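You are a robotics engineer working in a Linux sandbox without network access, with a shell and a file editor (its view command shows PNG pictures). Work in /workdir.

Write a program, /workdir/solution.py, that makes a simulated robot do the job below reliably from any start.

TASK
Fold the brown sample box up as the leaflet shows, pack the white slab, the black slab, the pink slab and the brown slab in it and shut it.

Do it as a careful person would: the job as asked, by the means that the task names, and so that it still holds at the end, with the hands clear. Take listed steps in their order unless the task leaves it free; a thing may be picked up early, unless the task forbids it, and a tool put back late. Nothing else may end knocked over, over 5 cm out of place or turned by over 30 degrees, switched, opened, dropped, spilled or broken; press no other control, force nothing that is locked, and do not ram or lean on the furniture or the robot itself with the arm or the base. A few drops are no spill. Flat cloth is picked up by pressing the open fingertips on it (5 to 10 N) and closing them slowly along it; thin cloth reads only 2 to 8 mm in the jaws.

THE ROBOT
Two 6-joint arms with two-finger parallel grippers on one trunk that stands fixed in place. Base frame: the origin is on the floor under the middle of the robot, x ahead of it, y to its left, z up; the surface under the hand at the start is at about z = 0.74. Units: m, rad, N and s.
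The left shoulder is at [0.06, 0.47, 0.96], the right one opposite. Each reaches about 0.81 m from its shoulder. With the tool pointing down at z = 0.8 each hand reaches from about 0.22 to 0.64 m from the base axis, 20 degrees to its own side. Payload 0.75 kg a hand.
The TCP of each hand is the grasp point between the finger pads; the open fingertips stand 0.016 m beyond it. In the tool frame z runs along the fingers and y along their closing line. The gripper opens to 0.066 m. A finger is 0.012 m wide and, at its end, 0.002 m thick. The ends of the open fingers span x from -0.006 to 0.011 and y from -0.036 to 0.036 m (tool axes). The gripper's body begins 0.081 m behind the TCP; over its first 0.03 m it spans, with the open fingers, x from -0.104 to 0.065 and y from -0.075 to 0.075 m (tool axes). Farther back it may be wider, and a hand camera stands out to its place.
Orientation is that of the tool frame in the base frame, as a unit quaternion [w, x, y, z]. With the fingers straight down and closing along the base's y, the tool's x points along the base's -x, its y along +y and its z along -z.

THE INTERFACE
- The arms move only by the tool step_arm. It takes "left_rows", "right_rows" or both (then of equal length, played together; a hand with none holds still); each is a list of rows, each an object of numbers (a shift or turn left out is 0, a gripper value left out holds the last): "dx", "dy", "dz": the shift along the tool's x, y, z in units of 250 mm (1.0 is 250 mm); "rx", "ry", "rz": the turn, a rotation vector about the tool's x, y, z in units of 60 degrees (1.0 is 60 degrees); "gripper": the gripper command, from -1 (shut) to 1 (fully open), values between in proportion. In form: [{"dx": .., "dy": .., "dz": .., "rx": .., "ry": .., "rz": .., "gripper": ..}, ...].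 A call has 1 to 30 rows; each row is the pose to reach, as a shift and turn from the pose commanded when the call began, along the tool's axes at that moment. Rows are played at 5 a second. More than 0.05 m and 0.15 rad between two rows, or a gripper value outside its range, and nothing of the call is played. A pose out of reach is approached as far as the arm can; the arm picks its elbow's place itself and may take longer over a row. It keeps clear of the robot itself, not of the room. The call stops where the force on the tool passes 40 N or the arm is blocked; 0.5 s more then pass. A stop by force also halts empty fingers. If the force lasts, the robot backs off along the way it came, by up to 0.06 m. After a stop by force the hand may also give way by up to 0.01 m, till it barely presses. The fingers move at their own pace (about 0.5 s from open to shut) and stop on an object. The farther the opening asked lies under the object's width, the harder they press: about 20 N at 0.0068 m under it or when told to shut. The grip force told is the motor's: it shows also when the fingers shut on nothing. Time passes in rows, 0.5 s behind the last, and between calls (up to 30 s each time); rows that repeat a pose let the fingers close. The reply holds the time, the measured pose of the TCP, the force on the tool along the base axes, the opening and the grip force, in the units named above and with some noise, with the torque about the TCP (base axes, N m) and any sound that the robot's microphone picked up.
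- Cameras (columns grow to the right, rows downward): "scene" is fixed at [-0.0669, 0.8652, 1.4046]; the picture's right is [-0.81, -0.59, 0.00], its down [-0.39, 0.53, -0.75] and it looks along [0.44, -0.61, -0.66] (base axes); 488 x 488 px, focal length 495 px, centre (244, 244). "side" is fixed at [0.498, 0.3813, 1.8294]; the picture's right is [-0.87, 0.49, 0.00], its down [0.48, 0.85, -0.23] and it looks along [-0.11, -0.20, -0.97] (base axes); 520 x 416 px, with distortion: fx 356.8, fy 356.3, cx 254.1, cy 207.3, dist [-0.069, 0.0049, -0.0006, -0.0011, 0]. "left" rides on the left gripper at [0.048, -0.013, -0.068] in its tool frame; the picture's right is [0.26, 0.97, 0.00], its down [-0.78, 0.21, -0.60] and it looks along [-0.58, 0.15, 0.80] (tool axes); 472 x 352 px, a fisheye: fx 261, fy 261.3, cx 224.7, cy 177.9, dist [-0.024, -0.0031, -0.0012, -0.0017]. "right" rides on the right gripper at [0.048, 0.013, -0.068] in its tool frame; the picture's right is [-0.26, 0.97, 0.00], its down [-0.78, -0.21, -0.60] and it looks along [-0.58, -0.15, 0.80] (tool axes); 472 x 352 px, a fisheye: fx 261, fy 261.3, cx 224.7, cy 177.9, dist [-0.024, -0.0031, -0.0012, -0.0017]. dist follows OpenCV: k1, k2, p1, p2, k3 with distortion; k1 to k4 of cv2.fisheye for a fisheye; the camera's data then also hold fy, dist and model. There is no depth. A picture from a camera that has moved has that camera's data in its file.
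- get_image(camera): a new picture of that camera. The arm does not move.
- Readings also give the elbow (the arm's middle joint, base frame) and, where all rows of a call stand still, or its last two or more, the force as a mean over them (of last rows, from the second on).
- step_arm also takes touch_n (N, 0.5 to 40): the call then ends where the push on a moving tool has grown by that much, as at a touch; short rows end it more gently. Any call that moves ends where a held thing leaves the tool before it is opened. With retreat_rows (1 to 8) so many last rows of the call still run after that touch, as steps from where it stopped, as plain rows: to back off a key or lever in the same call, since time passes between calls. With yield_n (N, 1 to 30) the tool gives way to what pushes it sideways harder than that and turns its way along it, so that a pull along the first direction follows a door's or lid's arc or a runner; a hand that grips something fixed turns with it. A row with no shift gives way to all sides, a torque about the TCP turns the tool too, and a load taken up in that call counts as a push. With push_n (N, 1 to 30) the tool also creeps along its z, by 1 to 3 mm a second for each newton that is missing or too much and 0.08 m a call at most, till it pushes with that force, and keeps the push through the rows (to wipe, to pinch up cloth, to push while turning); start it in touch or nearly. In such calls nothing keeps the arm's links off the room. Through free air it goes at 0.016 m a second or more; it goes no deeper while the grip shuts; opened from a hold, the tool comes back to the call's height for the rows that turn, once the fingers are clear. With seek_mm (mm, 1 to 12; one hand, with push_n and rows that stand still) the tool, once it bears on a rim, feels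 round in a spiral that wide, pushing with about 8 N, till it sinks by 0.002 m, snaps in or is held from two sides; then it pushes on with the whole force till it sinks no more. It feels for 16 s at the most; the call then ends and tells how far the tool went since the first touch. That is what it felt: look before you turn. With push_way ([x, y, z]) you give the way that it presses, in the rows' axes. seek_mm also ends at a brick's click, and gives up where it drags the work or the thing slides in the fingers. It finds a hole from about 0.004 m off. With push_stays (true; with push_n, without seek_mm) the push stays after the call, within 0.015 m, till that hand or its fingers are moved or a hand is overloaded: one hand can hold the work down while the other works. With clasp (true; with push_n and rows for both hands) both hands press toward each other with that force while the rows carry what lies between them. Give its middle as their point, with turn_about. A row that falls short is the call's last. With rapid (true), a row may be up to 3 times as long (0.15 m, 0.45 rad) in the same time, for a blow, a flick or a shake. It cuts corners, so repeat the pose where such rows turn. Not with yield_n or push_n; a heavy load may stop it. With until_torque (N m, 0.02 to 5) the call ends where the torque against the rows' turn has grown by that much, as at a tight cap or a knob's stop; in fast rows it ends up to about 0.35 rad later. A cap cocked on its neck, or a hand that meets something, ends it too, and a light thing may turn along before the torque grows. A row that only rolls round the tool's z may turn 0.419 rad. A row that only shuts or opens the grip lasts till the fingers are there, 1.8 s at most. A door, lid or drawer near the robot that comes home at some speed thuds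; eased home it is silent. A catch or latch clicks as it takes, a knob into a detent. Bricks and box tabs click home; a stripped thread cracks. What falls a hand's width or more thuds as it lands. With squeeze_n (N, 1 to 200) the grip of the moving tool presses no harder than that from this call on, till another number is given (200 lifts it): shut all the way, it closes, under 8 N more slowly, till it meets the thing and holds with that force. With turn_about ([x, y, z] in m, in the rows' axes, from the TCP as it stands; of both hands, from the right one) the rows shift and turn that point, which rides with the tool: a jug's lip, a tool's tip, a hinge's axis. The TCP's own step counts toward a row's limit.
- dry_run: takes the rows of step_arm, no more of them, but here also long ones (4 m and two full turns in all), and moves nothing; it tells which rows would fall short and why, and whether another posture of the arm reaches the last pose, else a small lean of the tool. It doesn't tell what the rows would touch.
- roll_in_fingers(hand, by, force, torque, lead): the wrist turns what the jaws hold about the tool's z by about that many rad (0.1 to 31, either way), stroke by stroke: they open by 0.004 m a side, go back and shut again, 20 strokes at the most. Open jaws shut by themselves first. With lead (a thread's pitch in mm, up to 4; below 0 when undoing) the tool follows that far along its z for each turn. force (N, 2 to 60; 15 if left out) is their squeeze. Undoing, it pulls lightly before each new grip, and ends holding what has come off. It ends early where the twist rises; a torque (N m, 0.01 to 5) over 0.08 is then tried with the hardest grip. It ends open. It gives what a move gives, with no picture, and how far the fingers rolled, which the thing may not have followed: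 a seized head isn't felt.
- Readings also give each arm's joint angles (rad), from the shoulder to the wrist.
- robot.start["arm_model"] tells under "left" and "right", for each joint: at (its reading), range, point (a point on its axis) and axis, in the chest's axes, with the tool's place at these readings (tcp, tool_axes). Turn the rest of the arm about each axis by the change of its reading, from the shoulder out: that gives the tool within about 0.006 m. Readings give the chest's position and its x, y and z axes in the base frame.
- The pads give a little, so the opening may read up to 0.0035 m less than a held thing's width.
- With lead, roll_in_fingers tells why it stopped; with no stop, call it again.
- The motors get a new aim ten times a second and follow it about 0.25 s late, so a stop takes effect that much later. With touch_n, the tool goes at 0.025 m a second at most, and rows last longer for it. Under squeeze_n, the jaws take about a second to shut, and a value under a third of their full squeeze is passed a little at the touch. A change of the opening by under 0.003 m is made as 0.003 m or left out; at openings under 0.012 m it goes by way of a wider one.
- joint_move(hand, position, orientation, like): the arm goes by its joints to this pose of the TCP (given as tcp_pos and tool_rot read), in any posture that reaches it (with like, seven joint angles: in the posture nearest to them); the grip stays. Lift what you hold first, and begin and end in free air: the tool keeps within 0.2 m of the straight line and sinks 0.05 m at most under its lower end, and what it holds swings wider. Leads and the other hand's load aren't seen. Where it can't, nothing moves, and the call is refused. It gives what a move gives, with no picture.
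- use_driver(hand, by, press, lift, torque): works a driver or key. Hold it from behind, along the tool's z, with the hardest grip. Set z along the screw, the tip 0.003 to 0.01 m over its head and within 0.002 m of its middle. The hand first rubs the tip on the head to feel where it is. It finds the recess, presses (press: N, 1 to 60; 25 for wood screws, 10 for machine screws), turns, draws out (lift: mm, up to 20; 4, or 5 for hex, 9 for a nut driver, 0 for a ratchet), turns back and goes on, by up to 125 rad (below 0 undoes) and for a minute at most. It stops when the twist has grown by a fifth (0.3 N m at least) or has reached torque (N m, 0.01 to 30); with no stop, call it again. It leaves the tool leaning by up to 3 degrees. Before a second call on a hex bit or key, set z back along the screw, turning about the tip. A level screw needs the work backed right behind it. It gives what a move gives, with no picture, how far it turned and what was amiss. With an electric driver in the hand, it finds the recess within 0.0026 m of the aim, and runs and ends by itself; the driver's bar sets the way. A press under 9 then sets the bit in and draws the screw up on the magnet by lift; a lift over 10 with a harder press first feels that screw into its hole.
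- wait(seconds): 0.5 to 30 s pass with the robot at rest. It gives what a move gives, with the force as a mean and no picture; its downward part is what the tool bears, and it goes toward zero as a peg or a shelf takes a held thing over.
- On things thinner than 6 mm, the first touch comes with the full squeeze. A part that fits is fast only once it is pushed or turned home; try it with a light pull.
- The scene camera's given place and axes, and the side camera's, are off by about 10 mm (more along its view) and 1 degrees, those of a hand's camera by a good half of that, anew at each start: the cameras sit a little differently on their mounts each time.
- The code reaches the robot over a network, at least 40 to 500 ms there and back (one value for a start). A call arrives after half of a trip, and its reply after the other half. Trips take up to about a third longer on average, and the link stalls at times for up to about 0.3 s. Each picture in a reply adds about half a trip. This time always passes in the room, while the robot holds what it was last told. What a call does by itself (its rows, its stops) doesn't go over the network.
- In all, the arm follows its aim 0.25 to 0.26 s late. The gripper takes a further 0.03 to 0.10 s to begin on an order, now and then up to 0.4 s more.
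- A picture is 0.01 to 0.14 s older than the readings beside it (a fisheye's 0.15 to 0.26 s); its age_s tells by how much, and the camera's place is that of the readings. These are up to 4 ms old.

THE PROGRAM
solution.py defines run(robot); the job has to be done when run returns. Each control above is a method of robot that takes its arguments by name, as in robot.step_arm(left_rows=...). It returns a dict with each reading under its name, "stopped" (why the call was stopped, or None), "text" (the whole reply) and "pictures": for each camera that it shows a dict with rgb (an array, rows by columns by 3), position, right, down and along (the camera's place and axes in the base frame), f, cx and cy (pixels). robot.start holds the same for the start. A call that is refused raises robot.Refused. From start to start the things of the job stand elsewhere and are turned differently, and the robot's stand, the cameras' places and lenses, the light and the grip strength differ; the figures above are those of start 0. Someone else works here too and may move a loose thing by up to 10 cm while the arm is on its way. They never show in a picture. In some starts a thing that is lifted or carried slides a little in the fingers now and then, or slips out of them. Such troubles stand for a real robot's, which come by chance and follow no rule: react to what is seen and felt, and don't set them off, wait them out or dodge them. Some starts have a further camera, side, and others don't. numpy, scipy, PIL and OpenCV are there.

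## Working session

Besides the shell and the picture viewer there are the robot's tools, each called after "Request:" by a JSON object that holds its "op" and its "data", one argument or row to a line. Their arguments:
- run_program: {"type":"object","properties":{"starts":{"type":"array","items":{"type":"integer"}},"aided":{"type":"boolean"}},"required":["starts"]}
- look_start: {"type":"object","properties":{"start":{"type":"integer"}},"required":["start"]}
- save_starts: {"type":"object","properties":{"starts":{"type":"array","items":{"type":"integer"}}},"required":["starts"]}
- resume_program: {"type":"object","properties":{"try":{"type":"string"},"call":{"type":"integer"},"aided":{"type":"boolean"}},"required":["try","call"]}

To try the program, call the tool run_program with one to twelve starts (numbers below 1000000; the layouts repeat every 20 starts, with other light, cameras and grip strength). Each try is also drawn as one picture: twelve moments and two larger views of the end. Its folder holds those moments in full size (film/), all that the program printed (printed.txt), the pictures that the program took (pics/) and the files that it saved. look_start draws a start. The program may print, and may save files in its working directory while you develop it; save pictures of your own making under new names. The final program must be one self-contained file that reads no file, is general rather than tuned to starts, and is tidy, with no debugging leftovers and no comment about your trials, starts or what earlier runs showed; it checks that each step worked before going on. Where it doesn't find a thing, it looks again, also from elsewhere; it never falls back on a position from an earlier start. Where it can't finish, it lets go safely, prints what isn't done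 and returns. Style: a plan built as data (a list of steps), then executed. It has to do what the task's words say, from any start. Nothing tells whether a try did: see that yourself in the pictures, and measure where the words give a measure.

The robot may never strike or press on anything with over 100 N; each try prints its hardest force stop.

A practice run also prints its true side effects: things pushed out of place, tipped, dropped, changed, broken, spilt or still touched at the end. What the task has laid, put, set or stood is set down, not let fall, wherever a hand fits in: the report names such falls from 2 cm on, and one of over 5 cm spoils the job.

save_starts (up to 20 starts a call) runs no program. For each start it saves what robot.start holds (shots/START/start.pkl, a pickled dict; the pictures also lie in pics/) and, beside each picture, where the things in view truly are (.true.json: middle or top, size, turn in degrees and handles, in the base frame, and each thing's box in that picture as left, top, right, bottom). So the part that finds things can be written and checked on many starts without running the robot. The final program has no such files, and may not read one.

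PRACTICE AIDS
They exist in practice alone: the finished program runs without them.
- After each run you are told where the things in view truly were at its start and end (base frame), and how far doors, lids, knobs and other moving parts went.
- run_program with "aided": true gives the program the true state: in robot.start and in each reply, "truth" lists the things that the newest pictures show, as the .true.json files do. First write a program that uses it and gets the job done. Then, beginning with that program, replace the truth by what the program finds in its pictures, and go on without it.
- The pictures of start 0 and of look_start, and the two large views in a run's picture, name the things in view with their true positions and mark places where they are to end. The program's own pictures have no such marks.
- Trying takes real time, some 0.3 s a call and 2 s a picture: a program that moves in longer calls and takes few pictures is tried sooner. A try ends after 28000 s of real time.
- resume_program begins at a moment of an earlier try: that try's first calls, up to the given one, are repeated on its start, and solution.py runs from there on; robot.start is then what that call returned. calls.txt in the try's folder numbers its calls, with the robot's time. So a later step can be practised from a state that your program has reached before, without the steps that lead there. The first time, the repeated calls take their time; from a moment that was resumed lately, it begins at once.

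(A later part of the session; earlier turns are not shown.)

Request:
{"op": "run_program", "data": {
  "starts": [60,61,62,63,64,65,66,67,68,69,70,71],
  "aided": false
}}

```text
start 60: the program ran to its end; ended at 1334 s after 844 calls; force stops 0; side effects: none; picture: runs/090_start60/film.png
truly, at the start (base frame, m): brown sample box middle [0.43, 0.306, 0.741], turned 2.0 degrees; white slab middle [0.488, -0.065, 0.759], turned -152.0 degrees; brown sample box inside top [0.43, 0.307, 0.743], turned 2.0 degrees; black slab middle [0.407, -0.104, 0.759], turned -157.0 degrees; pink slab middle [0.534, -0.159, 0.759], turned -155.0 degrees; brown slab middle [0.453, -0.198, 0.759], turned -150.0 degrees; brown sample box left front ear middle [0.317, 0.18, 0.741], turned to -0.0 degrees (shut 90.0, open 0.0); brown sample box front wall middle [0.434, 0.184, 0.741], turned to -0.0 degrees (shut 90.0, open 0.0); brown sample box wall top middle [0.435, 0.155, 0.741], turned to -0.0 degrees (shut 90.0, open 0.0); brown sample box inner wall middle [0.435, 0.126, 0.741], turned to 0.0 degrees (shut 90.0, open 0.0); brown sample box left side middle [0.313, 0.302, 0.741], turned to 0.0 degrees (shut 90.0, open 0.0); brown sample box right front ear middle [0.551, 0.187, 0.741], turned to -0.0 degrees (shut 90.0, open 0.0); sample job board middle [0.47, -0.131, 0.744], turned -154.0 degrees; brown sample box right side middle [0.547, 0.31, 0.741], turned to 0.0 degrees (shut 90.0, open 0.0); brown sample box left back ear middle [0.309, 0.424, 0.741], turned to 0.0 degrees (shut 90.0, open 0.0); brown sample box back wall middle [0.426, 0.428, 0.741], turned to -0.0 degrees (shut 90.0, open 0.0)
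truly, at the end (base frame, m): brown sample box middle [0.38, 0.246, 0.741], turned 1.0 degrees; white slab middle [0.417, 0.291, 0.753], turned -179.0 degrees; brown sample box inside top [0.38, 0.248, 0.743], turned 1.0 degrees; black slab middle [0.344, 0.291, 0.753], turned -180.0 degrees; pink slab middle [0.414, 0.212, 0.753], turned -179.0 degrees; brown slab middle [0.346, 0.21, 0.753], turned -179.0 degrees; brown sample box wall top middle [0.381, 0.152, 0.793], turned to 88.3 degrees (shut 90.0, open 0.0); brown sample box right lid wing middle [0.466, 0.251, 0.769], turned to 91.9 degrees (shut 90.0, open 0.0); brown sample box right front ear middle [0.443, 0.153, 0.767], turned to 89.6 degrees (shut 90.0, open 0.0); brown sample box right side middle [0.472, 0.247, 0.767], turned to 89.6 degrees (shut 90.0, open 0.0); brown sample box lid middle [0.38, 0.253, 0.789], turned to 94.4 degrees (shut 90.0, open 0.0); brown sample box inner wall middle [0.381, 0.156, 0.768], turned to 90.9 degrees (shut 90.0, open 0.0); brown sample box lid flap middle [0.381, 0.161, 0.765], turned to 85.3 degrees (shut 90.0, open 0.0); brown sample box front wall middle [0.381, 0.149, 0.767], turned to 89.4 degrees (shut 90.0, open 0.0); brown sample box right back ear middle [0.442, 0.34, 0.767], turned to 89.6 degrees (shut 90.0, open 0.0); brown sample box left front ear middle [0.318, 0.152, 0.767], turned to 89.6 degrees (shut 90.0, open 0.0)
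truly, parts that move: brown sample box left front ear turns from 90 (shut) to 0 (open) degrees: -0 at the start, -1.3 to 161.3 on the way, 89.6 at the end; brown sample box front wall turns from 90 (shut) to 0 (open) degrees: -0 at the start, -0 to 97.9 on the way, 89.4 at the end; brown sample box wall top turns from 90 (shut) to 0 (open) degrees: -0 at the start, -0 to 97.5 on the way, 88.3 at the end; brown sample box inner wall turns from 90 (shut) to 0 (open) degrees: 0 at the start, 0 to 108.7 on the way, 90.9 at the end; brown sample box left side turns from 90 (shut) to 0 (open) degrees: 0 at the start, 0 to 91.5 on the way, 89.6 at the end; brown sample box right front ear turns from 90 (shut) to 0 (open) degrees: -0 at the start, -2.5 to 160.5 on the way, 89.6 at the end; brown sample box right side turns from 90 (shut) to 0 (open) degrees: 0 at the start, 0 to 124.9 on the way, 89.6 at the end; brown sample box left back ear turns from 90 (shut) to 0 (open) degrees: 0 at the start, -3.3 to 158.8 on the way, 89.6 at the end
The box is folded, packed and shut.

start 61: the program ran to its end; ended at 1313 s after 808 calls; force stops 0; side effects: none; picture: runs/090_start61/film.png
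truly, at the start (base frame, m): brown sample box middle [0.377, 0.18, 0.741], turned 2.0 degrees; white slab middle [0.346, -0.196, 0.759], turned 1.0 degrees; brown sample box inside top [0.377, 0.182, 0.743], turned 2.0 degrees; black slab middle [0.436, -0.198, 0.759], turned -4.0 degrees; pink slab middle [0.348, -0.091, 0.759], turned -2.0 degrees; brown slab middle [0.438, -0.093, 0.759], turned 3.0 degrees; brown sample box left side middle [0.26, 0.177, 0.741], turned to 0.0 degrees (shut 90.0, open 0.0); brown sample box front wall middle [0.38, 0.058, 0.741], turned to -0.0 degrees (shut 90.0, open 0.0); brown sample box left front ear middle [0.263, 0.055, 0.741], turned to -0.0 degrees (shut 90.0, open 0.0); brown sample box wall top middle [0.381, 0.029, 0.741], turned to -0.0 degrees (shut 90.0, open 0.0); brown sample box inner wall middle [0.382, 0.001, 0.741], turned to 0.0 degrees (shut 90.0, open 0.0); sample job board middle [0.392, -0.145, 0.744], turned -1.0 degrees; brown sample box right side middle [0.494, 0.184, 0.741], turned to 0.0 degrees (shut 90.0, open 0.0); brown sample box back wall middle [0.373, 0.303, 0.741], turned to -0.0 degrees (shut 90.0, open 0.0); brown sample box left back ear middle [0.257, 0.299, 0.741], turned to 0.0 degrees (shut 90.0, open 0.0); brown sample box right front ear middle [0.497, 0.061, 0.741], turned to -0.0 degrees (shut 90.0, open 0.0)
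truly, at the end (base frame, m): brown sample box middle [0.375, 0.253, 0.741], turned 1.0 degrees; white slab middle [0.411, 0.3, 0.753], turned 1.0 degrees; brown sample box inside top [0.375, 0.255, 0.743], turned 1.0 degrees; black slab middle [0.336, 0.302, 0.753], turned 1.0 degrees; pink slab middle [0.411, 0.221, 0.753], turned 1.0 degrees; brown slab middle [0.341, 0.221, 0.753], turned 1.0 degrees; brown sample box wall top middle [0.376, 0.16, 0.793], turned to 89.8 degrees (shut 90.0, open 0.0); brown sample box right lid wing middle [0.461, 0.258, 0.769], turned to 91.8 degrees (shut 90.0, open 0.0); brown sample box right side middle [0.466, 0.254, 0.767], turned to 89.6 degrees (shut 90.0, open 0.0); brown sample box right front ear middle [0.438, 0.16, 0.767], turned to 89.6 degrees (shut 90.0, open 0.0); brown sample box lid middle [0.375, 0.26, 0.789], turned to 94.4 degrees (shut 90.0, open 0.0); brown sample box inner wall middle [0.376, 0.163, 0.767], turned to 89.4 degrees (shut 90.0, open 0.0); brown sample box lid flap middle [0.376, 0.168, 0.765], turned to 85.3 degrees (shut 90.0, open 0.0); brown sample box front wall middle [0.376, 0.156, 0.767], turned to 89.4 degrees (shut 90.0, open 0.0); brown sample box right back ear middle [0.437, 0.347, 0.767], turned to 89.5 degrees (shut 90.0, open 0.0); brown sample box left front ear middle [0.313, 0.159, 0.767], turned to 89.6 degrees (shut 90.0, open 0.0)
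truly, parts that move: brown sample box left side turns from 90 (shut) to 0 (open) degrees: 0 at the start, 0 to 91.6 on the way, 89.6 at the end; brown sample box front wall turns from 90 (shut) to 0 (open) degrees: -0 at the start, -0 to 100 on the way, 89.4 at the end; brown sample box left front ear turns from 90 (shut) to 0 (open) degrees: -0 at the start, -1.2 to 159.2 on the way, 89.6 at the end; brown sample box wall top turns from 90 (shut) to 0 (open) degrees: -0 at the start, -0 to 97.3 on the way, 89.8 at the end; brown sample box inner wall turns from 90 (shut) to 0 (open) degrees: 0 at the start, 0 to 108.7 on the way, 89.4 at the end; brown sample box right side turns from 90 (shut) to 0 (open) degrees: 0 at the start, 0 to 124.5 on the way, 89.6 at the end; brown sample box back wall turns from 90 (shut) to 0 (open) degrees: -0 at the start, -2.7 to 87.6 on the way, 87.6 at the end; brown sample box left back ear turns from 90 (shut) to 0 (open) degrees: 0 at the start, -1.2 to 160.1 on the way, 89.6 at the end
The box is folded, packed and shut.

start 62: the program ran to its end; ended at 1467 s after 847 calls; force stops 0; side effects: none; picture: runs/090_start62/film.png
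truly, at the start (base frame, m): brown sample box middle [0.391, 0.263, 0.741], turned -1.0 degrees; white slab middle [0.495, -0.043, 0.759], turned -133.0 degrees; brown sample box inside top [0.391, 0.265, 0.743], turned -1.0 degrees; black slab middle [0.431, -0.106, 0.759], turned -138.0 degrees; pink slab middle [0.569, -0.117, 0.759], turned -136.0 degrees; brown slab middle [0.506, -0.18, 0.759], turned -131.0 degrees; sample job board middle [0.5, -0.111, 0.744], turned -135.0 degrees; brown sample box front wall middle [0.389, 0.141, 0.741], turned to -0.0 degrees (shut 90.0, open 0.0); brown sample box left side middle [0.274, 0.265, 0.741], turned to 0.0 degrees (shut 90.0, open 0.0); brown sample box left front ear middle [0.272, 0.142, 0.741], turned to -0.0 degrees (shut 90.0, open 0.0); brown sample box wall top middle [0.389, 0.112, 0.741], turned to -0.0 degrees (shut 90.0, open 0.0); brown sample box inner wall middle [0.389, 0.084, 0.741], turned to 0.0 degrees (shut 90.0, open 0.0); brown sample box right side middle [0.508, 0.262, 0.741], turned to 0.0 degrees (shut 90.0, open 0.0); brown sample box back wall middle [0.392, 0.386, 0.741], turned to -0.0 degrees (shut 90.0, open 0.0); brown sample box right front ear middle [0.506, 0.139, 0.741], turned to -0.0 degrees (shut 90.0, open 0.0); brown sample box left back ear middle [0.275, 0.387, 0.741], turned to 0.0 degrees (shut 90.0, open 0.0)
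truly, at the end (base frame, m): brown sample box middle [0.375, 0.247, 0.741], turned 0.0 degrees; white slab middle [0.411, 0.291, 0.753], turned -180.0 degrees; brown sample box inside top [0.375, 0.249, 0.743], turned 0.0 degrees; black slab middle [0.339, 0.294, 0.753], turned 180.0 degrees; pink slab middle [0.41, 0.209, 0.753], turned 0.0 degrees; brown slab middle [0.339, 0.213, 0.753], turned -180.0 degrees; brown sample box wall top middle [0.375, 0.153, 0.793], turned to 89.8 degrees (shut 90.0, open 0.0); brown sample box right front ear middle [0.437, 0.153, 0.767], turned to 89.6 degrees (shut 90.0, open 0.0); brown sample box right lid wing middle [0.461, 0.251, 0.769], turned to 90.4 degrees (shut 90.0, open 0.0); brown sample box right side middle [0.466, 0.247, 0.767], turned to 89.6 degrees (shut 90.0, open 0.0); brown sample box lid middle [0.375, 0.254, 0.789], turned to 94.4 degrees (shut 90.0, open 0.0); brown sample box inner wall middle [0.375, 0.157, 0.767], turned to 89.4 degrees (shut 90.0, open 0.0); brown sample box lid flap middle [0.375, 0.162, 0.765], turned to 85.3 degrees (shut 90.0, open 0.0); brown sample box front wall middle [0.375, 0.15, 0.767], turned to 89.4 degrees (shut 90.0, open 0.0); brown sample box right back ear middle [0.438, 0.34, 0.767], turned to 89.6 degrees (shut 90.0, open 0.0); brown sample box left front ear middle [0.312, 0.153, 0.767], turned to 89.6 degrees (shut 90.0, open 0.0)
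truly, parts that move: brown sample box front wall turns from 90 (shut) to 0 (open) degrees: -0 at the start, -0 to 100 on the way, 89.4 at the end; brown sample box left side turns from 90 (shut) to 0 (open) degrees: 0 at the start, 0 to 91.6 on the way, 89.6 at the end; brown sample box left front ear turns from 90 (shut) to 0 (open) degrees: -0 at the start, -1.6 to 160.1 on the way, 89.6 at the end; brown sample box wall top turns from 90 (shut) to 0 (open) degrees: -0 at the start, -0 to 97.2 on the way, 89.8 at the end; brown sample box inner wall turns from 90 (shut) to 0 (open) degrees: 0 at the start, 0 to 108.7 on the way, 89.4 at the end; brown sample box right side turns from 90 (shut) to 0 (open) degrees: 0 at the start, 0 to 124.8 on the way, 89.6 at the end; brown sample box back wall turns from 90 (shut) to 0 (open) degrees: -0 at the start, -2.6 to 87.6 on the way, 87.6 at the end; brown sample box right front ear turns from 90 (shut) to 0 (open) degrees: -0 at the start, -2.3 to 160.4 on the way, 89.6 at the end
The box is folded, packed and shut.

start 63: the program ran to its end; ended at 1429 s after 871 calls; force stops 0; side effects: none; picture: runs/090_start63/film.png
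truly, at the start (base frame, m): brown sample box middle [0.413, 0.29, 0.741], turned 6.0 degrees; white slab middle [0.481, -0.088, 0.759], turned -40.0 degrees; brown sample box inside top [0.413, 0.292, 0.743], turned 6.0 degrees; black slab middle [0.548, -0.148, 0.759], turned -45.0 degrees; pink slab middle [0.551, -0.01, 0.759], turned -43.0 degrees; brown slab middle [0.618, -0.069, 0.759], turned -38.0 degrees; brown sample box left front ear middle [0.308, 0.157, 0.741], turned to -0.0 degrees (shut 90.0, open 0.0); brown sample box front wall middle [0.425, 0.169, 0.741], turned to -0.0 degrees (shut 90.0, open 0.0); brown sample box wall top middle [0.428, 0.14, 0.741], turned to -0.0 degrees (shut 90.0, open 0.0); brown sample box left side middle [0.297, 0.279, 0.741], turned to 0.0 degrees (shut 90.0, open 0.0); brown sample box inner wall middle [0.43, 0.112, 0.741], turned to 0.0 degrees (shut 90.0, open 0.0); sample job board middle [0.549, -0.079, 0.744], turned -42.0 degrees; brown sample box right front ear middle [0.541, 0.18, 0.741], turned to -0.0 degrees (shut 90.0, open 0.0); brown sample box left back ear middle [0.285, 0.4, 0.741], turned to 0.0 degrees (shut 90.0, open 0.0); brown sample box right side middle [0.53, 0.302, 0.741], turned to 0.0 degrees (shut 90.0, open 0.0); brown sample box back wall middle [0.401, 0.412, 0.741], turned to -0.0 degrees (shut 90.0, open 0.0)
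truly, at the end (base frame, m): brown sample box middle [0.379, 0.249, 0.741], turned 2.0 degrees; white slab middle [0.415, 0.298, 0.753], turned 2.0 degrees; black slab middle [0.342, 0.293, 0.753], turned 1.0 degrees; pink slab middle [0.417, 0.215, 0.753], turned 2.0 degrees; brown slab middle [0.346, 0.213, 0.753], turned 2.0 degrees; brown sample box wall top middle [0.382, 0.155, 0.793], turned to 90.1 degrees (shut 90.0, open 0.0); brown sample box right front ear middle [0.444, 0.157, 0.767], turned to 89.6 degrees (shut 90.0, open 0.0); brown sample box right lid wing middle [0.465, 0.256, 0.769], turned to 92.5 degrees (shut 90.0, open 0.0); brown sample box right side middle [0.471, 0.251, 0.767], turned to 89.6 degrees (shut 90.0, open 0.0); brown sample box lid middle [0.379, 0.256, 0.789], turned to 94.4 degrees (shut 90.0, open 0.0); brown sample box inner wall middle [0.382, 0.159, 0.767], turned to 89.1 degrees (shut 90.0, open 0.0); brown sample box lid flap middle [0.381, 0.164, 0.765], turned to 85.4 degrees (shut 90.0, open 0.0); brown sample box front wall middle [0.382, 0.152, 0.767], turned to 89.4 degrees (shut 90.0, open 0.0); brown sample box right back ear middle [0.439, 0.344, 0.767], turned to 89.5 degrees (shut 90.0, open 0.0); brown sample box left front ear middle [0.319, 0.154, 0.767], turned to 89.6 degrees (shut 90.0, open 0.0); brown sample box back wall middle [0.376, 0.346, 0.767], turned to 87.7 degrees (shut 90.0, open 0.0)
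truly, parts that move: brown sample box left front ear turns from 90 (shut) to 0 (open) degrees: -0 at the start, -1.2 to 158.4 on the way, 89.6 at the end; brown sample box front wall turns from 90 (shut) to 0 (open) degrees: -0 at the start, -0 to 100.3 on the way, 89.4 at the end; brown sample box wall top turns from 90 (shut) to 0 (open) degrees: -0 at the start, -0 to 97.5 on the way, 90.1 at the end; brown sample box left side turns from 90 (shut) to 0 (open) degrees: 0 at the start, 0 to 91.5 on the way, 89.6 at the end; brown sample box inner wall turns from 90 (shut) to 0 (open) degrees: 0 at the start, 0 to 108.6 on the way, 89.1 at the end; brown sample box right front ear turns from 90 (shut) to 0 (open) degrees: -0 at the start, -3.8 to 159.9 on the way, 89.6 at the end; brown sample box left back ear turns from 90 (shut) to 0 (open) degrees: 0 at the start, -1.2 to 161.9 on the way, 89.5 at the end; brown sample box right side turns from 90 (shut) to 0 (open) degrees: 0 at the start, 0 to 125.7 on the way, 89.6 at the end
The box is folded, packed and shut.

start 64: the program ran to its end; ended at 1456 s after 823 calls; force stops 0; side effects: none; picture: runs/090_start64/film.png
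truly, at the start (base frame, m): brown sample box middle [0.288, 0.194, 0.741], turned -6.0 degrees; white slab middle [0.42, -0.112, 0.759], turned 173.0 degrees; brown sample box inside top [0.288, 0.196, 0.743], turned -6.0 degrees; black slab middle [0.331, -0.098, 0.759], turned 168.0 degrees; pink slab middle [0.404, -0.216, 0.759], turned 170.0 degrees; brown slab middle [0.315, -0.202, 0.759], turned 175.0 degrees; sample job board middle [0.368, -0.157, 0.744], turned 171.0 degrees; brown sample box front wall middle [0.276, 0.073, 0.741], turned to -0.0 degrees (shut 90.0, open 0.0); brown sample box right side middle [0.405, 0.183, 0.741], turned to 0.0 degrees (shut 90.0, open 0.0); brown sample box right front ear middle [0.393, 0.061, 0.741], turned to -0.0 degrees (shut 90.0, open 0.0); brown sample box wall top middle [0.273, 0.044, 0.741], turned to -0.0 degrees (shut 90.0, open 0.0); brown sample box inner wall middle [0.27, 0.016, 0.741], turned to 0.0 degrees (shut 90.0, open 0.0); brown sample box left side middle [0.172, 0.206, 0.741], turned to -0.0 degrees (shut 90.0, open 0.0); brown sample box back wall middle [0.3, 0.316, 0.741], turned to -0.0 degrees (shut 90.0, open 0.0); brown sample box left front ear middle [0.16, 0.084, 0.741], turned to -0.0 degrees (shut 90.0, open 0.0); brown sample box right back ear middle [0.417, 0.304, 0.741], turned to 0.0 degrees (shut 90.0, open 0.0)
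truly, at the end (base frame, m): brown sample box middle [0.37, 0.232, 0.741], turned 0.0 degrees; white slab middle [0.408, 0.277, 0.753], turned 179.0 degrees; brown sample box inside top [0.37, 0.234, 0.743], turned 0.0 degrees; black slab middle [0.334, 0.28, 0.753], turned 179.0 degrees; pink slab middle [0.405, 0.198, 0.753], turned 179.0 degrees; brown slab middle [0.335, 0.198, 0.753], turned 180.0 degrees; brown sample box wall top middle [0.369, 0.139, 0.793], turned to 89.3 degrees (shut 90.0, open 0.0); brown sample box right front ear middle [0.432, 0.139, 0.767], turned to 89.6 degrees (shut 90.0, open 0.0); brown sample box right lid wing middle [0.456, 0.236, 0.769], turned to 93.0 degrees (shut 90.0, open 0.0); brown sample box right side middle [0.462, 0.232, 0.767], turned to 89.6 degrees (shut 90.0, open 0.0); brown sample box lid middle [0.37, 0.239, 0.789], turned to 94.4 degrees (shut 90.0, open 0.0); brown sample box inner wall middle [0.37, 0.143, 0.767], turned to 89.9 degrees (shut 90.0, open 0.0); brown sample box lid flap middle [0.37, 0.147, 0.765], turned to 85.4 degrees (shut 90.0, open 0.0); brown sample box front wall middle [0.369, 0.136, 0.767], turned to 89.4 degrees (shut 90.0, open 0.0); brown sample box back wall middle [0.371, 0.33, 0.767], turned to 87.7 degrees (shut 90.0, open 0.0); brown sample box left lid wing middle [0.283, 0.237, 0.769], turned to 89.7 degrees (shut 90.0, open 0.0)
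truly, parts that move: brown sample box front wall turns from 90 (shut) to 0 (open) degrees: -0 at the start, -0 to 97.5 on the way, 89.4 at the end; brown sample box right side turns from 90 (shut) to 0 (open) degrees: 0 at the start, -0.1 to 117.6 on the way, 89.6 at the end; brown sample box right front ear turns from 90 (shut) to 0 (open) degrees: -0 at the start, -0.9 to 159.2 on the way, 89.6 at the end; brown sample box wall top turns from 90 (shut) to 0 (open) degrees: -0 at the start, -0 to 96.7 on the way, 89.3 at the end; brown sample box inner wall turns from 90 (shut) to 0 (open) degrees: 0 at the start, 0 to 104.8 on the way, 89.9 at the end; brown sample box left side turns from 90 (shut) to 0 (open) degrees: -0 at the start, -0 to 91.6 on the way, 89.6 at the end; brown sample box back wall turns from 90 (shut) to 0 (open) degrees: -0 at the start, -2.6 to 87.7 on the way, 87.7 at the end; brown sample box left front ear turns from 90 (shut) to 0 (open) degrees: -0 at the start, -1.3 to 158.4 on the way, 89.6 at the end
The box is folded, packed and shut.

start 65: the program ran to its end; ended at 1536 s after 849 calls; force stops 0; side effects: none; picture: runs/090_start65/film.png
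truly, at the start (base frame, m): brown sample box middle [0.466, 0.305, 0.741], turned 33.0 degrees; white slab middle [0.469, -0.196, 0.759], turned 67.0 degrees; brown sample box inside top [0.465, 0.307, 0.743], turned 33.0 degrees; black slab middle [0.507, -0.115, 0.759], turned 62.0 degrees; pink slab middle [0.374, -0.152, 0.759], turned 64.0 degrees; brown slab middle [0.412, -0.07, 0.759], turned 69.0 degrees; brown sample box left side middle [0.368, 0.242, 0.741], turned to 0.0 degrees (shut 90.0, open 0.0); sample job board middle [0.441, -0.134, 0.744], turned 65.0 degrees; brown sample box left front ear middle [0.434, 0.139, 0.741], turned to -0.0 degrees (shut 90.0, open 0.0); brown sample box left back ear middle [0.302, 0.344, 0.741], turned to 0.0 degrees (shut 90.0, open 0.0); brown sample box front wall middle [0.532, 0.202, 0.741], turned to -0.0 degrees (shut 90.0, open 0.0); brown sample box wall top middle [0.548, 0.178, 0.741], turned to -0.0 degrees (shut 90.0, open 0.0); brown sample box back wall middle [0.4, 0.408, 0.741], turned to -0.0 degrees (shut 90.0, open 0.0); brown sample box inner wall middle [0.563, 0.154, 0.741], turned to 0.0 degrees (shut 90.0, open 0.0); brown sample box right side middle [0.565, 0.369, 0.741], turned to 0.0 degrees (shut 90.0, open 0.0); brown sample box left lid wing middle [0.245, 0.451, 0.741], turned to 0.0 degrees (shut 90.0, open 0.0)
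truly, at the end (base frame, m): brown sample box middle [0.384, 0.243, 0.741], turned 1.0 degrees; white slab middle [0.42, 0.288, 0.753], turned 1.0 degrees; brown sample box inside top [0.384, 0.245, 0.743], turned 1.0 degrees; black slab middle [0.347, 0.287, 0.753], turned -180.0 degrees; pink slab middle [0.421, 0.207, 0.753], turned 1.0 degrees; brown slab middle [0.349, 0.207, 0.753], turned 1.0 degrees; brown sample box wall top middle [0.385, 0.149, 0.793], turned to 89.8 degrees (shut 90.0, open 0.0); brown sample box right front ear middle [0.448, 0.15, 0.767], turned to 89.6 degrees (shut 90.0, open 0.0); brown sample box right lid wing middle [0.47, 0.248, 0.769], turned to 92.4 degrees (shut 90.0, open 0.0); brown sample box right side middle [0.475, 0.244, 0.767], turned to 89.6 degrees (shut 90.0, open 0.0); brown sample box lid middle [0.384, 0.25, 0.789], turned to 94.4 degrees (shut 90.0, open 0.0); brown sample box inner wall middle [0.385, 0.153, 0.767], turned to 89.4 degrees (shut 90.0, open 0.0); brown sample box front wall middle [0.385, 0.146, 0.767], turned to 89.4 degrees (shut 90.0, open 0.0); brown sample box lid flap middle [0.385, 0.158, 0.765], turned to 85.4 degrees (shut 90.0, open 0.0); brown sample box right back ear middle [0.446, 0.337, 0.767], turned to 89.6 degrees (shut 90.0, open 0.0); brown sample box left front ear middle [0.323, 0.149, 0.767], turned to 89.6 degrees (shut 90.0, open 0.0)
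truly, parts that move: brown sample box left side turns from 90 (shut) to 0 (open) degrees: 0 at the start, 0 to 91.6 on the way, 89.6 at the end; brown sample box left front ear turns from 90 (shut) to 0 (open) degrees: -0 at the start, -1.7 to 161 on the way, 89.6 at the end; brown sample box left back ear turns from 90 (shut) to 0 (open) degrees: 0 at the start, -1.9 to 158.7 on the way, 89.6 at the end; brown sample box front wall turns from 90 (shut) to 0 (open) degrees: -0 at the start, -0 to 92.9 on the way, 89.4 at the end; brown sample box wall top turns from 90 (shut) to 0 (open) degrees: -0 at the start, -0 to 97.4 on the way, 89.8 at the end; brown sample box back wall turns from 90 (shut) to 0 (open) degrees: -0 at the start, -2.7 to 87.7 on the way, 87.7 at the end; brown sample box inner wall turns from 90 (shut) to 0 (open) degrees: 0 at the start, 0 to 110.5 on the way, 89.4 at the end; brown sample box right side turns from 90 (shut) to 0 (open) degrees: 0 at the start, 0 to 125.1 on the way, 89.6 at the end
Trouble at 'pack the black slab': the left hand's jaws stand at 0.0 mm
The box is folded, packed and shut.

start 66: the program ran to its end; ended at 1452 s after 896 calls; force stops 0; side effects: none; picture: runs/090_start66/film.png
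truly, at the start (base frame, m): brown sample box middle [0.362, 0.173, 0.741], turned 17.0 degrees; white slab middle [0.341, -0.235, 0.759], turned 2.0 degrees; brown sample box inside top [0.362, 0.175, 0.743], turned 17.0 degrees; black slab middle [0.431, -0.235, 0.759], turned -3.0 degrees; pink slab middle [0.341, -0.13, 0.759], turned -1.0 degrees; brown slab middle [0.431, -0.13, 0.759], turned 4.0 degrees; sample job board middle [0.386, -0.183, 0.744], turned 0.0 degrees; brown sample box front wall middle [0.398, 0.056, 0.741], turned to -0.0 degrees (shut 90.0, open 0.0); brown sample box left side middle [0.25, 0.139, 0.741], turned to 0.0 degrees (shut 90.0, open 0.0); brown sample box left front ear middle [0.287, 0.022, 0.741], turned to -0.0 degrees (shut 90.0, open 0.0); brown sample box wall top middle [0.407, 0.029, 0.741], turned to -0.0 degrees (shut 90.0, open 0.0); brown sample box inner wall middle [0.415, 0.002, 0.741], turned to 0.0 degrees (shut 90.0, open 0.0); brown sample box right side middle [0.474, 0.208, 0.741], turned to -0.0 degrees (shut 90.0, open 0.0); brown sample box back wall middle [0.327, 0.29, 0.741], turned to -0.0 degrees (shut 90.0, open 0.0); brown sample box right front ear middle [0.51, 0.091, 0.741], turned to -0.0 degrees (shut 90.0, open 0.0); brown sample box left back ear middle [0.215, 0.255, 0.741], turned to 0.0 degrees (shut 90.0, open 0.0)
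truly, at the end (base frame, m): brown sample box middle [0.367, 0.243, 0.741], turned 0.0 degrees; white slab middle [0.404, 0.286, 0.753], turned -1.0 degrees; brown sample box inside top [0.367, 0.245, 0.743], turned 0.0 degrees; black slab middle [0.332, 0.29, 0.753], turned -1.0 degrees; pink slab middle [0.403, 0.206, 0.753], turned -2.0 degrees; brown slab middle [0.333, 0.208, 0.753], turned 0.0 degrees; brown sample box wall top middle [0.366, 0.15, 0.793], turned to 89.0 degrees (shut 90.0, open 0.0); brown sample box right front ear middle [0.429, 0.149, 0.767], turned to 89.6 degrees (shut 90.0, open 0.0); brown sample box right lid wing middle [0.453, 0.247, 0.769], turned to 92.7 degrees (shut 90.0, open 0.0); brown sample box right side middle [0.459, 0.242, 0.767], turned to 89.6 degrees (shut 90.0, open 0.0); brown sample box lid middle [0.367, 0.25, 0.789], turned to 94.4 degrees (shut 90.0, open 0.0); brown sample box inner wall middle [0.367, 0.153, 0.768], turned to 90.2 degrees (shut 90.0, open 0.0); brown sample box front wall middle [0.366, 0.146, 0.767], turned to 89.4 degrees (shut 90.0, open 0.0); brown sample box lid flap middle [0.367, 0.158, 0.765], turned to 85.4 degrees (shut 90.0, open 0.0); brown sample box right back ear middle [0.431, 0.336, 0.767], turned to 89.6 degrees (shut 90.0, open 0.0); brown sample box left front ear middle [0.304, 0.15, 0.767], turned to 89.6 degrees (shut 90.0, open 0.0)
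truly, parts that move: brown sample box front wall turns from 90 (shut) to 0 (open) degrees: -0 at the start, -0 to 99.3 on the way, 89.4 at the end; brown sample box left side turns from 90 (shut) to 0 (open) degrees: 0 at the start, 0 to 91.6 on the way, 89.6 at the end; brown sample box left front ear turns from 90 (shut) to 0 (open) degrees: -0 at the start, -2.9 to 157.5 on the way, 89.6 at the end; brown sample box wall top turns from 90 (shut) to 0 (open) degrees: -0 at the start, -0 to 96.5 on the way, 89 at the end; brown sample box inner wall turns from 90 (shut) to 0 (open) degrees: 0 at the start, 0 to 108.5 on the way, 90.2 at the end; brown sample box right side turns from 90 (shut) to 0 (open) degrees: -0 at the start, -0 to 124.8 on the way, 89.6 at the end; brown sample box back wall turns from 90 (shut) to 0 (open) degrees: -0 at the start, -2.7 to 87.7 on the way, 87.7 at the end; brown sample box right front ear turns from 90 (shut) to 0 (open) degrees: -0 at the start, -1.5 to 159.6 on the way, 89.6 at the end
Trouble at 'pack the brown slab': stopped in row 6 (left hand): the held thing left the tool; the commanded pose is now the measured one
The box is folded, packed and shut.

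start 67: the program ran to its end; ended at 1383 s after 826 calls; force stops 0; side effects: none; picture: runs/090_start67/film.png
truly, at the start (base frame, m): brown sample box middle [0.316, 0.169, 0.741], turned 10.0 degrees; white slab middle [0.497, -0.215, 0.759], turned 113.0 degrees; brown sample box inside top [0.315, 0.171, 0.743], turned 10.0 degrees; black slab middle [0.465, -0.132, 0.759], turned 108.0 degrees; pink slab middle [0.399, -0.253, 0.759], turned 110.0 degrees; brown slab middle [0.367, -0.17, 0.759], turned 115.0 degrees; brown sample box front wall middle [0.338, 0.049, 0.741], turned to -0.0 degrees (shut 90.0, open 0.0); brown sample box wall top middle [0.343, 0.02, 0.741], turned to -0.0 degrees (shut 90.0, open 0.0); brown sample box inner wall middle [0.348, -0.008, 0.741], turned to 0.0 degrees (shut 90.0, open 0.0); brown sample box right front ear middle [0.453, 0.069, 0.741], turned to -0.0 degrees (shut 90.0, open 0.0); brown sample box left front ear middle [0.223, 0.027, 0.741], turned to -0.0 degrees (shut 90.0, open 0.0); brown sample box right side middle [0.431, 0.19, 0.741], turned to 0.0 degrees (shut 90.0, open 0.0); brown sample box left side middle [0.201, 0.148, 0.741], turned to 0.0 degrees (shut 90.0, open 0.0); brown sample box back wall middle [0.294, 0.289, 0.741], turned to -0.0 degrees (shut 90.0, open 0.0); brown sample box right back ear middle [0.409, 0.31, 0.741], turned to 0.0 degrees (shut 90.0, open 0.0); sample job board middle [0.432, -0.192, 0.744], turned 111.0 degrees
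truly, at the end (base frame, m): brown sample box middle [0.375, 0.244, 0.741], turned 0.0 degrees; white slab middle [0.411, 0.288, 0.753], turned -180.0 degrees; black slab middle [0.339, 0.289, 0.753], turned 180.0 degrees; pink slab middle [0.411, 0.208, 0.753], turned 180.0 degrees; brown slab middle [0.339, 0.208, 0.753], turned -180.0 degrees; brown sample box wall top middle [0.375, 0.15, 0.793], turned to 89.8 degrees (shut 90.0, open 0.0); brown sample box right lid wing middle [0.461, 0.248, 0.769], turned to 92.1 degrees (shut 90.0, open 0.0); brown sample box right side middle [0.466, 0.244, 0.767], turned to 89.6 degrees (shut 90.0, open 0.0); brown sample box lid middle [0.375, 0.251, 0.789], turned to 94.4 degrees (shut 90.0, open 0.0); brown sample box inner wall middle [0.375, 0.154, 0.767], turned to 89.4 degrees (shut 90.0, open 0.0); brown sample box lid flap middle [0.375, 0.159, 0.765], turned to 85.3 degrees (shut 90.0, open 0.0); brown sample box front wall middle [0.375, 0.147, 0.767], turned to 89.4 degrees (shut 90.0, open 0.0); brown sample box right back ear middle [0.437, 0.337, 0.767], turned to 89.6 degrees (shut 90.0, open 0.0); brown sample box left front ear middle [0.313, 0.15, 0.767], turned to 89.6 degrees (shut 90.0, open 0.0); brown sample box back wall middle [0.374, 0.341, 0.767], turned to 87.6 degrees (shut 90.0, open 0.0); brown sample box left lid wing middle [0.287, 0.248, 0.769], turned to 89.1 degrees (shut 90.0, open 0.0)
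truly, parts that move: brown sample box front wall turns from 90 (shut) to 0 (open) degrees: -0 at the start, -0 to 100.2 on the way, 89.4 at the end; brown sample box wall top turns from 90 (shut) to 0 (open) degrees: -0 at the start, -0 to 97.5 on the way, 89.8 at the end; brown sample box inner wall turns from 90 (shut) to 0 (open) degrees: 0 at the start, 0 to 108.4 on the way, 89.4 at the end; brown sample box right front ear turns from 90 (shut) to 0 (open) degrees: -0 at the start, -2.4 to 160.4 on the way, 89.6 at the end; brown sample box left front ear turns from 90 (shut) to 0 (open) degrees: -0 at the start, -1.2 to 159.6 on the way, 89.6 at the end; brown sample box right side turns from 90 (shut) to 0 (open) degrees: 0 at the start, 0 to 124.7 on the way, 89.6 at the end; brown sample box left side turns from 90 (shut) to 0 (open) degrees: 0 at the start, 0 to 91.5 on the way, 89.6 at the end; brown sample box back wall turns from 90 (shut) to 0 (open) degrees: -0 at the start, -2.6 to 87.6 on the way, 87.6 at the end
The box is folded, packed and shut.

start 68: the program ran to its end; ended at 1474 s after 867 calls; force stops 0; side effects: none; picture: runs/090_start68/film.png
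truly, at the start (base frame, m): brown sample box middle [0.35, 0.343, 0.741], turned 21.0 degrees; white slab middle [0.51, -0.096, 0.759], turned 80.0 degrees; brown sample box inside top [0.349, 0.345, 0.743], turned 21.0 degrees; black slab middle [0.529, -0.008, 0.759], turned 75.0 degrees; pink slab middle [0.408, -0.074, 0.759], turned 77.0 degrees; brown slab middle [0.427, 0.014, 0.759], turned 82.0 degrees; sample job board middle [0.469, -0.041, 0.744], turned 78.0 degrees; brown sample box front wall middle [0.395, 0.229, 0.741], turned to -0.0 degrees (shut 90.0, open 0.0); brown sample box wall top middle [0.405, 0.202, 0.741], turned to -0.0 degrees (shut 90.0, open 0.0); brown sample box inner wall middle [0.415, 0.176, 0.741], turned to 0.0 degrees (shut 90.0, open 0.0); brown sample box left front ear middle [0.286, 0.186, 0.741], turned to -0.0 degrees (shut 90.0, open 0.0); brown sample box left side middle [0.241, 0.3, 0.741], turned to 0.0 degrees (shut 90.0, open 0.0); brown sample box right front ear middle [0.504, 0.272, 0.741], turned to -0.0 degrees (shut 90.0, open 0.0); brown sample box right side middle [0.459, 0.386, 0.741], turned to 0.0 degrees (shut 90.0, open 0.0); brown sample box back wall middle [0.306, 0.457, 0.741], turned to -0.0 degrees (shut 90.0, open 0.0); brown sample box left back ear middle [0.197, 0.414, 0.741], turned to 0.0 degrees (shut 90.0, open 0.0)
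truly, at the end (base frame, m): brown sample box middle [0.374, 0.25, 0.741], turned -1.0 degrees; white slab middle [0.412, 0.291, 0.753], turned 177.0 degrees; brown sample box inside top [0.375, 0.252, 0.743], turned -1.0 degrees; black slab middle [0.339, 0.292, 0.753], turned 178.0 degrees; pink slab middle [0.409, 0.214, 0.753], turned -2.0 degrees; brown slab middle [0.338, 0.213, 0.753], turned 178.0 degrees; brown sample box right lid wing middle [0.461, 0.252, 0.769], turned to 90.2 degrees (shut 90.0, open 0.0); brown sample box right side middle [0.466, 0.247, 0.767], turned to 89.6 degrees (shut 90.0, open 0.0); brown sample box wall top middle [0.372, 0.156, 0.793], turned to 88.3 degrees (shut 90.0, open 0.0); brown sample box right front ear middle [0.434, 0.155, 0.767], turned to 89.6 degrees (shut 90.0, open 0.0); brown sample box lid middle [0.375, 0.257, 0.789], turned to 94.4 degrees (shut 90.0, open 0.0); brown sample box inner wall middle [0.372, 0.16, 0.768], turned to 90.9 degrees (shut 90.0, open 0.0); brown sample box lid flap middle [0.372, 0.165, 0.765], turned to 85.4 degrees (shut 90.0, open 0.0); brown sample box front wall middle [0.372, 0.153, 0.767], turned to 89.4 degrees (shut 90.0, open 0.0); brown sample box right back ear middle [0.44, 0.342, 0.767], turned to 89.6 degrees (shut 90.0, open 0.0); brown sample box left front ear middle [0.31, 0.158, 0.767], turned to 89.6 degrees (shut 90.0, open 0.0)
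truly, parts that move: brown sample box front wall turns from 90 (shut) to 0 (open) degrees: -0 at the start, -0 to 100 on the way, 89.4 at the end; brown sample box wall top turns from 90 (shut) to 0 (open) degrees: -0 at the start, -0 to 97 on the way, 88.3 at the end; brown sample box inner wall turns from 90 (shut) to 0 (open) degrees: 0 at the start, 0 to 107.1 on the way, 90.9 at the end; brown sample box left front ear turns from 90 (shut) to 0 (open) degrees: -0 at the start, -1.8 to 157.8 on the way, 89.6 at the end; brown sample box left side turns from 90 (shut) to 0 (open) degrees: 0 at the start, 0 to 91.6 on the way, 89.6 at the end; brown sample box right front ear turns from 90 (shut) to 0 (open) degrees: -0 at the start, -1.9 to 160.4 on the way, 89.6 at the end; brown sample box right side turns from 90 (shut) to 0 (open) degrees: 0 at the start, 0 to 125 on the way, 89.6 at the end; brown sample box back wall turns from 90 (shut) to 0 (open) degrees: -0 at the start, -2.6 to 87.7 on the way, 87.7 at the end
Trouble at 'fold the far side up': the left hand's jaws stand at 6.5 mm
The box is folded, packed and shut.

start 69: the program ran to its end; ended at 1816 s after 889 calls; force stops 0; side effects: none; picture: runs/090_start69/film.png
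truly, at the start (base frame, m): brown sample box middle [0.429, 0.303, 0.741], turned 32.0 degrees; white slab middle [0.61, -0.147, 0.759], turned 122.0 degrees; brown sample box inside top [0.428, 0.304, 0.743], turned 32.0 degrees; black slab middle [0.565, -0.069, 0.759], turned 117.0 degrees; pink slab middle [0.519, -0.2, 0.759], turned 119.0 degrees; brown slab middle [0.474, -0.122, 0.759], turned 124.0 degrees; brown sample box left front ear middle [0.393, 0.137, 0.741], turned to -0.0 degrees (shut 90.0, open 0.0); brown sample box left side middle [0.329, 0.241, 0.741], turned to 0.0 degrees (shut 90.0, open 0.0); brown sample box front wall middle [0.493, 0.199, 0.741], turned to -0.0 degrees (shut 90.0, open 0.0); sample job board middle [0.543, -0.134, 0.744], turned 120.0 degrees; brown sample box wall top middle [0.508, 0.174, 0.741], turned to -0.0 degrees (shut 90.0, open 0.0); brown sample box inner wall middle [0.523, 0.15, 0.741], turned to 0.0 degrees (shut 90.0, open 0.0); brown sample box left back ear middle [0.265, 0.345, 0.741], turned to 0.0 degrees (shut 90.0, open 0.0); brown sample box back wall middle [0.364, 0.407, 0.741], turned to -0.0 degrees (shut 90.0, open 0.0); brown sample box right front ear middle [0.592, 0.26, 0.741], turned to -0.0 degrees (shut 90.0, open 0.0); brown sample box right side middle [0.528, 0.364, 0.741], turned to 0.0 degrees (shut 90.0, open 0.0)
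truly, at the end (base frame, m): brown sample box middle [0.374, 0.249, 0.741], turned -1.0 degrees; white slab middle [0.409, 0.294, 0.753], turned 179.0 degrees; brown sample box inside top [0.374, 0.25, 0.743], turned -1.0 degrees; black slab middle [0.338, 0.295, 0.753], turned 179.0 degrees; pink slab middle [0.411, 0.213, 0.753], turned 179.0 degrees; brown slab middle [0.337, 0.214, 0.753], turned 179.0 degrees; brown sample box wall top middle [0.373, 0.155, 0.793], turned to 90.4 degrees (shut 90.0, open 0.0); brown sample box right lid wing middle [0.461, 0.252, 0.769], turned to 89.7 degrees (shut 90.0, open 0.0); brown sample box right side middle [0.465, 0.247, 0.767], turned to 89.6 degrees (shut 90.0, open 0.0); brown sample box right front ear middle [0.435, 0.154, 0.767], turned to 89.6 degrees (shut 90.0, open 0.0); brown sample box lid middle [0.374, 0.256, 0.789], turned to 94.4 degrees (shut 90.0, open 0.0); brown sample box inner wall middle [0.373, 0.159, 0.767], turned to 88.8 degrees (shut 90.0, open 0.0); brown sample box lid flap middle [0.373, 0.163, 0.765], turned to 85.3 degrees (shut 90.0, open 0.0); brown sample box front wall middle [0.373, 0.152, 0.767], turned to 89.4 degrees (shut 90.0, open 0.0); brown sample box right back ear middle [0.438, 0.341, 0.767], turned to 89.5 degrees (shut 90.0, open 0.0); brown sample box left front ear middle [0.31, 0.156, 0.767], turned to 89.6 degrees (shut 90.0, open 0.0)
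truly, parts that move: brown sample box left front ear turns from 90 (shut) to 0 (open) degrees: -0 at the start, -1.6 to 159.6 on the way, 89.6 at the end; brown sample box left side turns from 90 (shut) to 0 (open) degrees: 0 at the start, 0 to 91.6 on the way, 89.6 at the end; brown sample box front wall turns from 90 (shut) to 0 (open) degrees: -0 at the start, -0 to 100.3 on the way, 89.4 at the end; brown sample box wall top turns from 90 (shut) to 0 (open) degrees: -0 at the start, -0 to 95.8 on the way, 90.4 at the end; brown sample box inner wall turns from 90 (shut) to 0 (open) degrees: 0 at the start, 0 to 108.9 on the way, 88.8 at the end; brown sample box left back ear turns from 90 (shut) to 0 (open) degrees: 0 at the start, -2.2 to 161.7 on the way, 89.5 at the end; brown sample box back wall turns from 90 (shut) to 0 (open) degrees: -0 at the start, -2.6 to 87.6 on the way, 87.6 at the end; brown sample box right front ear turns from 90 (shut) to 0 (open) degrees: -0 at the start, -4.7 to 160.5 on the way, 89.6 at the end
The box is folded, packed and shut.

start 70: the program ran to its end; ended at 1628 s after 893 calls; force stops 0; side effects: none; picture: runs/090_start70/film.png
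truly, at the start (base frame, m): brown sample box middle [0.408, 0.19, 0.741], turned -11.0 degrees; white slab middle [0.507, -0.178, 0.759], turned 114.0 degrees; brown sample box inside top [0.408, 0.192, 0.743], turned -11.0 degrees; black slab middle [0.473, -0.094, 0.759], turned 109.0 degrees; pink slab middle [0.409, -0.217, 0.759], turned 111.0 degrees; brown slab middle [0.376, -0.134, 0.759], turned 116.0 degrees; sample job board middle [0.442, -0.156, 0.744], turned 112.0 degrees; brown sample box left front ear middle [0.269, 0.093, 0.741], turned to -0.0 degrees (shut 90.0, open 0.0); brown sample box front wall middle [0.384, 0.07, 0.741], turned to -0.0 degrees (shut 90.0, open 0.0); brown sample box left side middle [0.293, 0.213, 0.741], turned to 0.0 degrees (shut 90.0, open 0.0); brown sample box wall top middle [0.378, 0.042, 0.741], turned to -0.0 degrees (shut 90.0, open 0.0); brown sample box inner wall middle [0.373, 0.014, 0.741], turned to -0.0 degrees (shut 90.0, open 0.0); brown sample box right front ear middle [0.499, 0.047, 0.741], turned to -0.0 degrees (shut 90.0, open 0.0); brown sample box right side middle [0.523, 0.167, 0.741], turned to 0.0 degrees (shut 90.0, open 0.0); brown sample box left back ear middle [0.317, 0.333, 0.741], turned to 0.0 degrees (shut 90.0, open 0.0); brown sample box back wall middle [0.432, 0.31, 0.741], turned to -0.0 degrees (shut 90.0, open 0.0)
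truly, at the end (base frame, m): brown sample box middle [0.394, 0.257, 0.741], turned 1.0 degrees; white slab middle [0.429, 0.304, 0.753], turned -179.0 degrees; brown sample box inside top [0.394, 0.259, 0.743], turned 1.0 degrees; black slab middle [0.357, 0.301, 0.753], turned -179.0 degrees; pink slab middle [0.429, 0.222, 0.753], turned -179.0 degrees; brown slab middle [0.358, 0.22, 0.753], turned -179.0 degrees; brown sample box wall top middle [0.397, 0.163, 0.793], turned to 89.9 degrees (shut 90.0, open 0.0); brown sample box right lid wing middle [0.48, 0.263, 0.769], turned to 92.0 degrees (shut 90.0, open 0.0); brown sample box right side middle [0.486, 0.259, 0.767], turned to 89.6 degrees (shut 90.0, open 0.0); brown sample box lid middle [0.394, 0.264, 0.789], turned to 94.4 degrees (shut 90.0, open 0.0); brown sample box inner wall middle [0.396, 0.167, 0.767], turned to 89.3 degrees (shut 90.0, open 0.0); brown sample box lid flap middle [0.396, 0.172, 0.765], turned to 85.3 degrees (shut 90.0, open 0.0); brown sample box front wall middle [0.397, 0.16, 0.767], turned to 89.4 degrees (shut 90.0, open 0.0); brown sample box right back ear middle [0.455, 0.352, 0.767], turned to 89.6 degrees (shut 90.0, open 0.0); brown sample box left front ear middle [0.334, 0.162, 0.767], turned to 89.6 degrees (shut 90.0, open 0.0); brown sample box back wall middle [0.392, 0.355, 0.767], turned to 87.6 degrees (shut 90.0, open 0.0)
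truly, parts that move: brown sample box left front ear turns from 90 (shut) to 0 (open) degrees: -0 at the start, -1.2 to 158.8 on the way, 89.6 at the end; brown sample box front wall turns from 90 (shut) to 0 (open) degrees: -0 at the start, -0 to 93.1 on the way, 89.4 at the end; brown sample box left side turns from 90 (shut) to 0 (open) degrees: 0 at the start, 0 to 91.8 on the way, 89.6 at the end; brown sample box wall top turns from 90 (shut) to 0 (open) degrees: -0 at the start, -0 to 93.1 on the way, 89.9 at the end; brown sample box inner wall turns from 90 (shut) to 0 (open) degrees: -0 at the start, -0 to 108.8 on the way, 89.3 at the end; brown sample box right front ear turns from 90 (shut) to 0 (open) degrees: -0 at the start, -2.1 to 160.3 on the way, 89.6 at the end; brown sample box right side turns from 90 (shut) to 0 (open) degrees: 0 at the start, 0 to 123.9 on the way, 89.6 at the end; brown sample box left back ear turns from 90 (shut) to 0 (open) degrees: 0 at the start, -1.2 to 158.7 on the way, 89.6 at the end
Trouble at 'bend the near side up': the left hand's jaws stand at 0.0 mm
Trouble at 'pack the pink slab': the left hand's jaws stand at 0.0 mm
The box is folded, packed and shut.

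start 71: the program ran to its end; ended at 1379 s after 786 calls; force stops 0; side effects: none; picture: runs/090_start71/film.png
truly, at the start (base frame, m): brown sample box middle [0.375, 0.269, 0.741], turned 1.0 degrees; white slab middle [0.456, -0.212, 0.759], turned 10.0 degrees; brown sample box inside top [0.375, 0.271, 0.743], turned 1.0 degrees; black slab middle [0.545, -0.199, 0.759], turned 5.0 degrees; pink slab middle [0.441, -0.108, 0.759], turned 7.0 degrees; brown slab middle [0.53, -0.095, 0.759], turned 12.0 degrees; brown sample box front wall middle [0.378, 0.147, 0.741], turned to -0.0 degrees (shut 90.0, open 0.0); brown sample box wall top middle [0.378, 0.118, 0.741], turned to -0.0 degrees (shut 90.0, open 0.0); brown sample box left side middle [0.257, 0.266, 0.741], turned to 0.0 degrees (shut 90.0, open 0.0); brown sample box left front ear middle [0.261, 0.144, 0.741], turned to -0.0 degrees (shut 90.0, open 0.0); brown sample box inner wall middle [0.379, 0.09, 0.741], turned to 0.0 degrees (shut 90.0, open 0.0); brown sample box right side middle [0.492, 0.272, 0.741], turned to 0.0 degrees (shut 90.0, open 0.0); brown sample box right front ear middle [0.495, 0.15, 0.741], turned to -0.0 degrees (shut 90.0, open 0.0); brown sample box back wall middle [0.371, 0.391, 0.741], turned to -0.0 degrees (shut 90.0, open 0.0); brown sample box left back ear middle [0.255, 0.388, 0.741], turned to 0.0 degrees (shut 90.0, open 0.0); brown sample box right back ear middle [0.488, 0.394, 0.741], turned to 0.0 degrees (shut 90.0, open 0.0)
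truly, at the end (base frame, m): brown sample box middle [0.38, 0.24, 0.741], turned 0.0 degrees; white slab middle [0.416, 0.286, 0.753], turned 0.0 degrees; brown sample box inside top [0.38, 0.242, 0.743], turned 0.0 degrees; black slab middle [0.345, 0.286, 0.753], turned 0.0 degrees; pink slab middle [0.415, 0.205, 0.753], turned 0.0 degrees; brown slab middle [0.345, 0.207, 0.753], turned 0.0 degrees; brown sample box wall top middle [0.38, 0.147, 0.793], turned to 88.7 degrees (shut 90.0, open 0.0); brown sample box right lid wing middle [0.466, 0.245, 0.769], turned to 91.9 degrees (shut 90.0, open 0.0); brown sample box right side middle [0.471, 0.24, 0.767], turned to 89.6 degrees (shut 90.0, open 0.0); brown sample box right front ear middle [0.442, 0.147, 0.767], turned to 89.6 degrees (shut 90.0, open 0.0); brown sample box lid middle [0.38, 0.247, 0.789], turned to 94.4 degrees (shut 90.0, open 0.0); brown sample box inner wall middle [0.38, 0.151, 0.768], turned to 90.5 degrees (shut 90.0, open 0.0); brown sample box lid flap middle [0.38, 0.155, 0.765], turned to 85.4 degrees (shut 90.0, open 0.0); brown sample box front wall middle [0.38, 0.143, 0.767], turned to 89.4 degrees (shut 90.0, open 0.0); brown sample box right back ear middle [0.443, 0.334, 0.767], turned to 89.6 degrees (shut 90.0, open 0.0); brown sample box left front ear middle [0.317, 0.147, 0.767], turned to 89.6 degrees (shut 90.0, open 0.0)
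truly, parts that move: brown sample box front wall turns from 90 (shut) to 0 (open) degrees: -0 at the start, -0 to 100 on the way, 89.4 at the end; brown sample box wall top turns from 90 (shut) to 0 (open) degrees: -0 at the start, -0 to 90.7 on the way, 88.7 at the end; brown sample box left side turns from 90 (shut) to 0 (open) degrees: 0 at the start, 0 to 91.6 on the way, 89.6 at the end; brown sample box left front ear turns from 90 (shut) to 0 (open) degrees: -0 at the start, -1.3 to 161.4 on the way, 89.6 at the end; brown sample box inner wall turns from 90 (shut) to 0 (open) degrees: 0 at the start, 0 to 108.5 on the way, 90.5 at the end; brown sample box right side turns from 90 (shut) to 0 (open) degrees: 0 at the start, 0 to 124.1 on the way, 89.6 at the end; brown sample box right front ear turns from 90 (shut) to 0 (open) degrees: -0 at the start, -2.9 to 160.2 on the way, 89.6 at the end; brown sample box back wall turns from 90 (shut) to 0 (open) degrees: -0 at the start, -2.7 to 87.6 on the way, 87.6 at the end
The box is folded, packed and shut.
```

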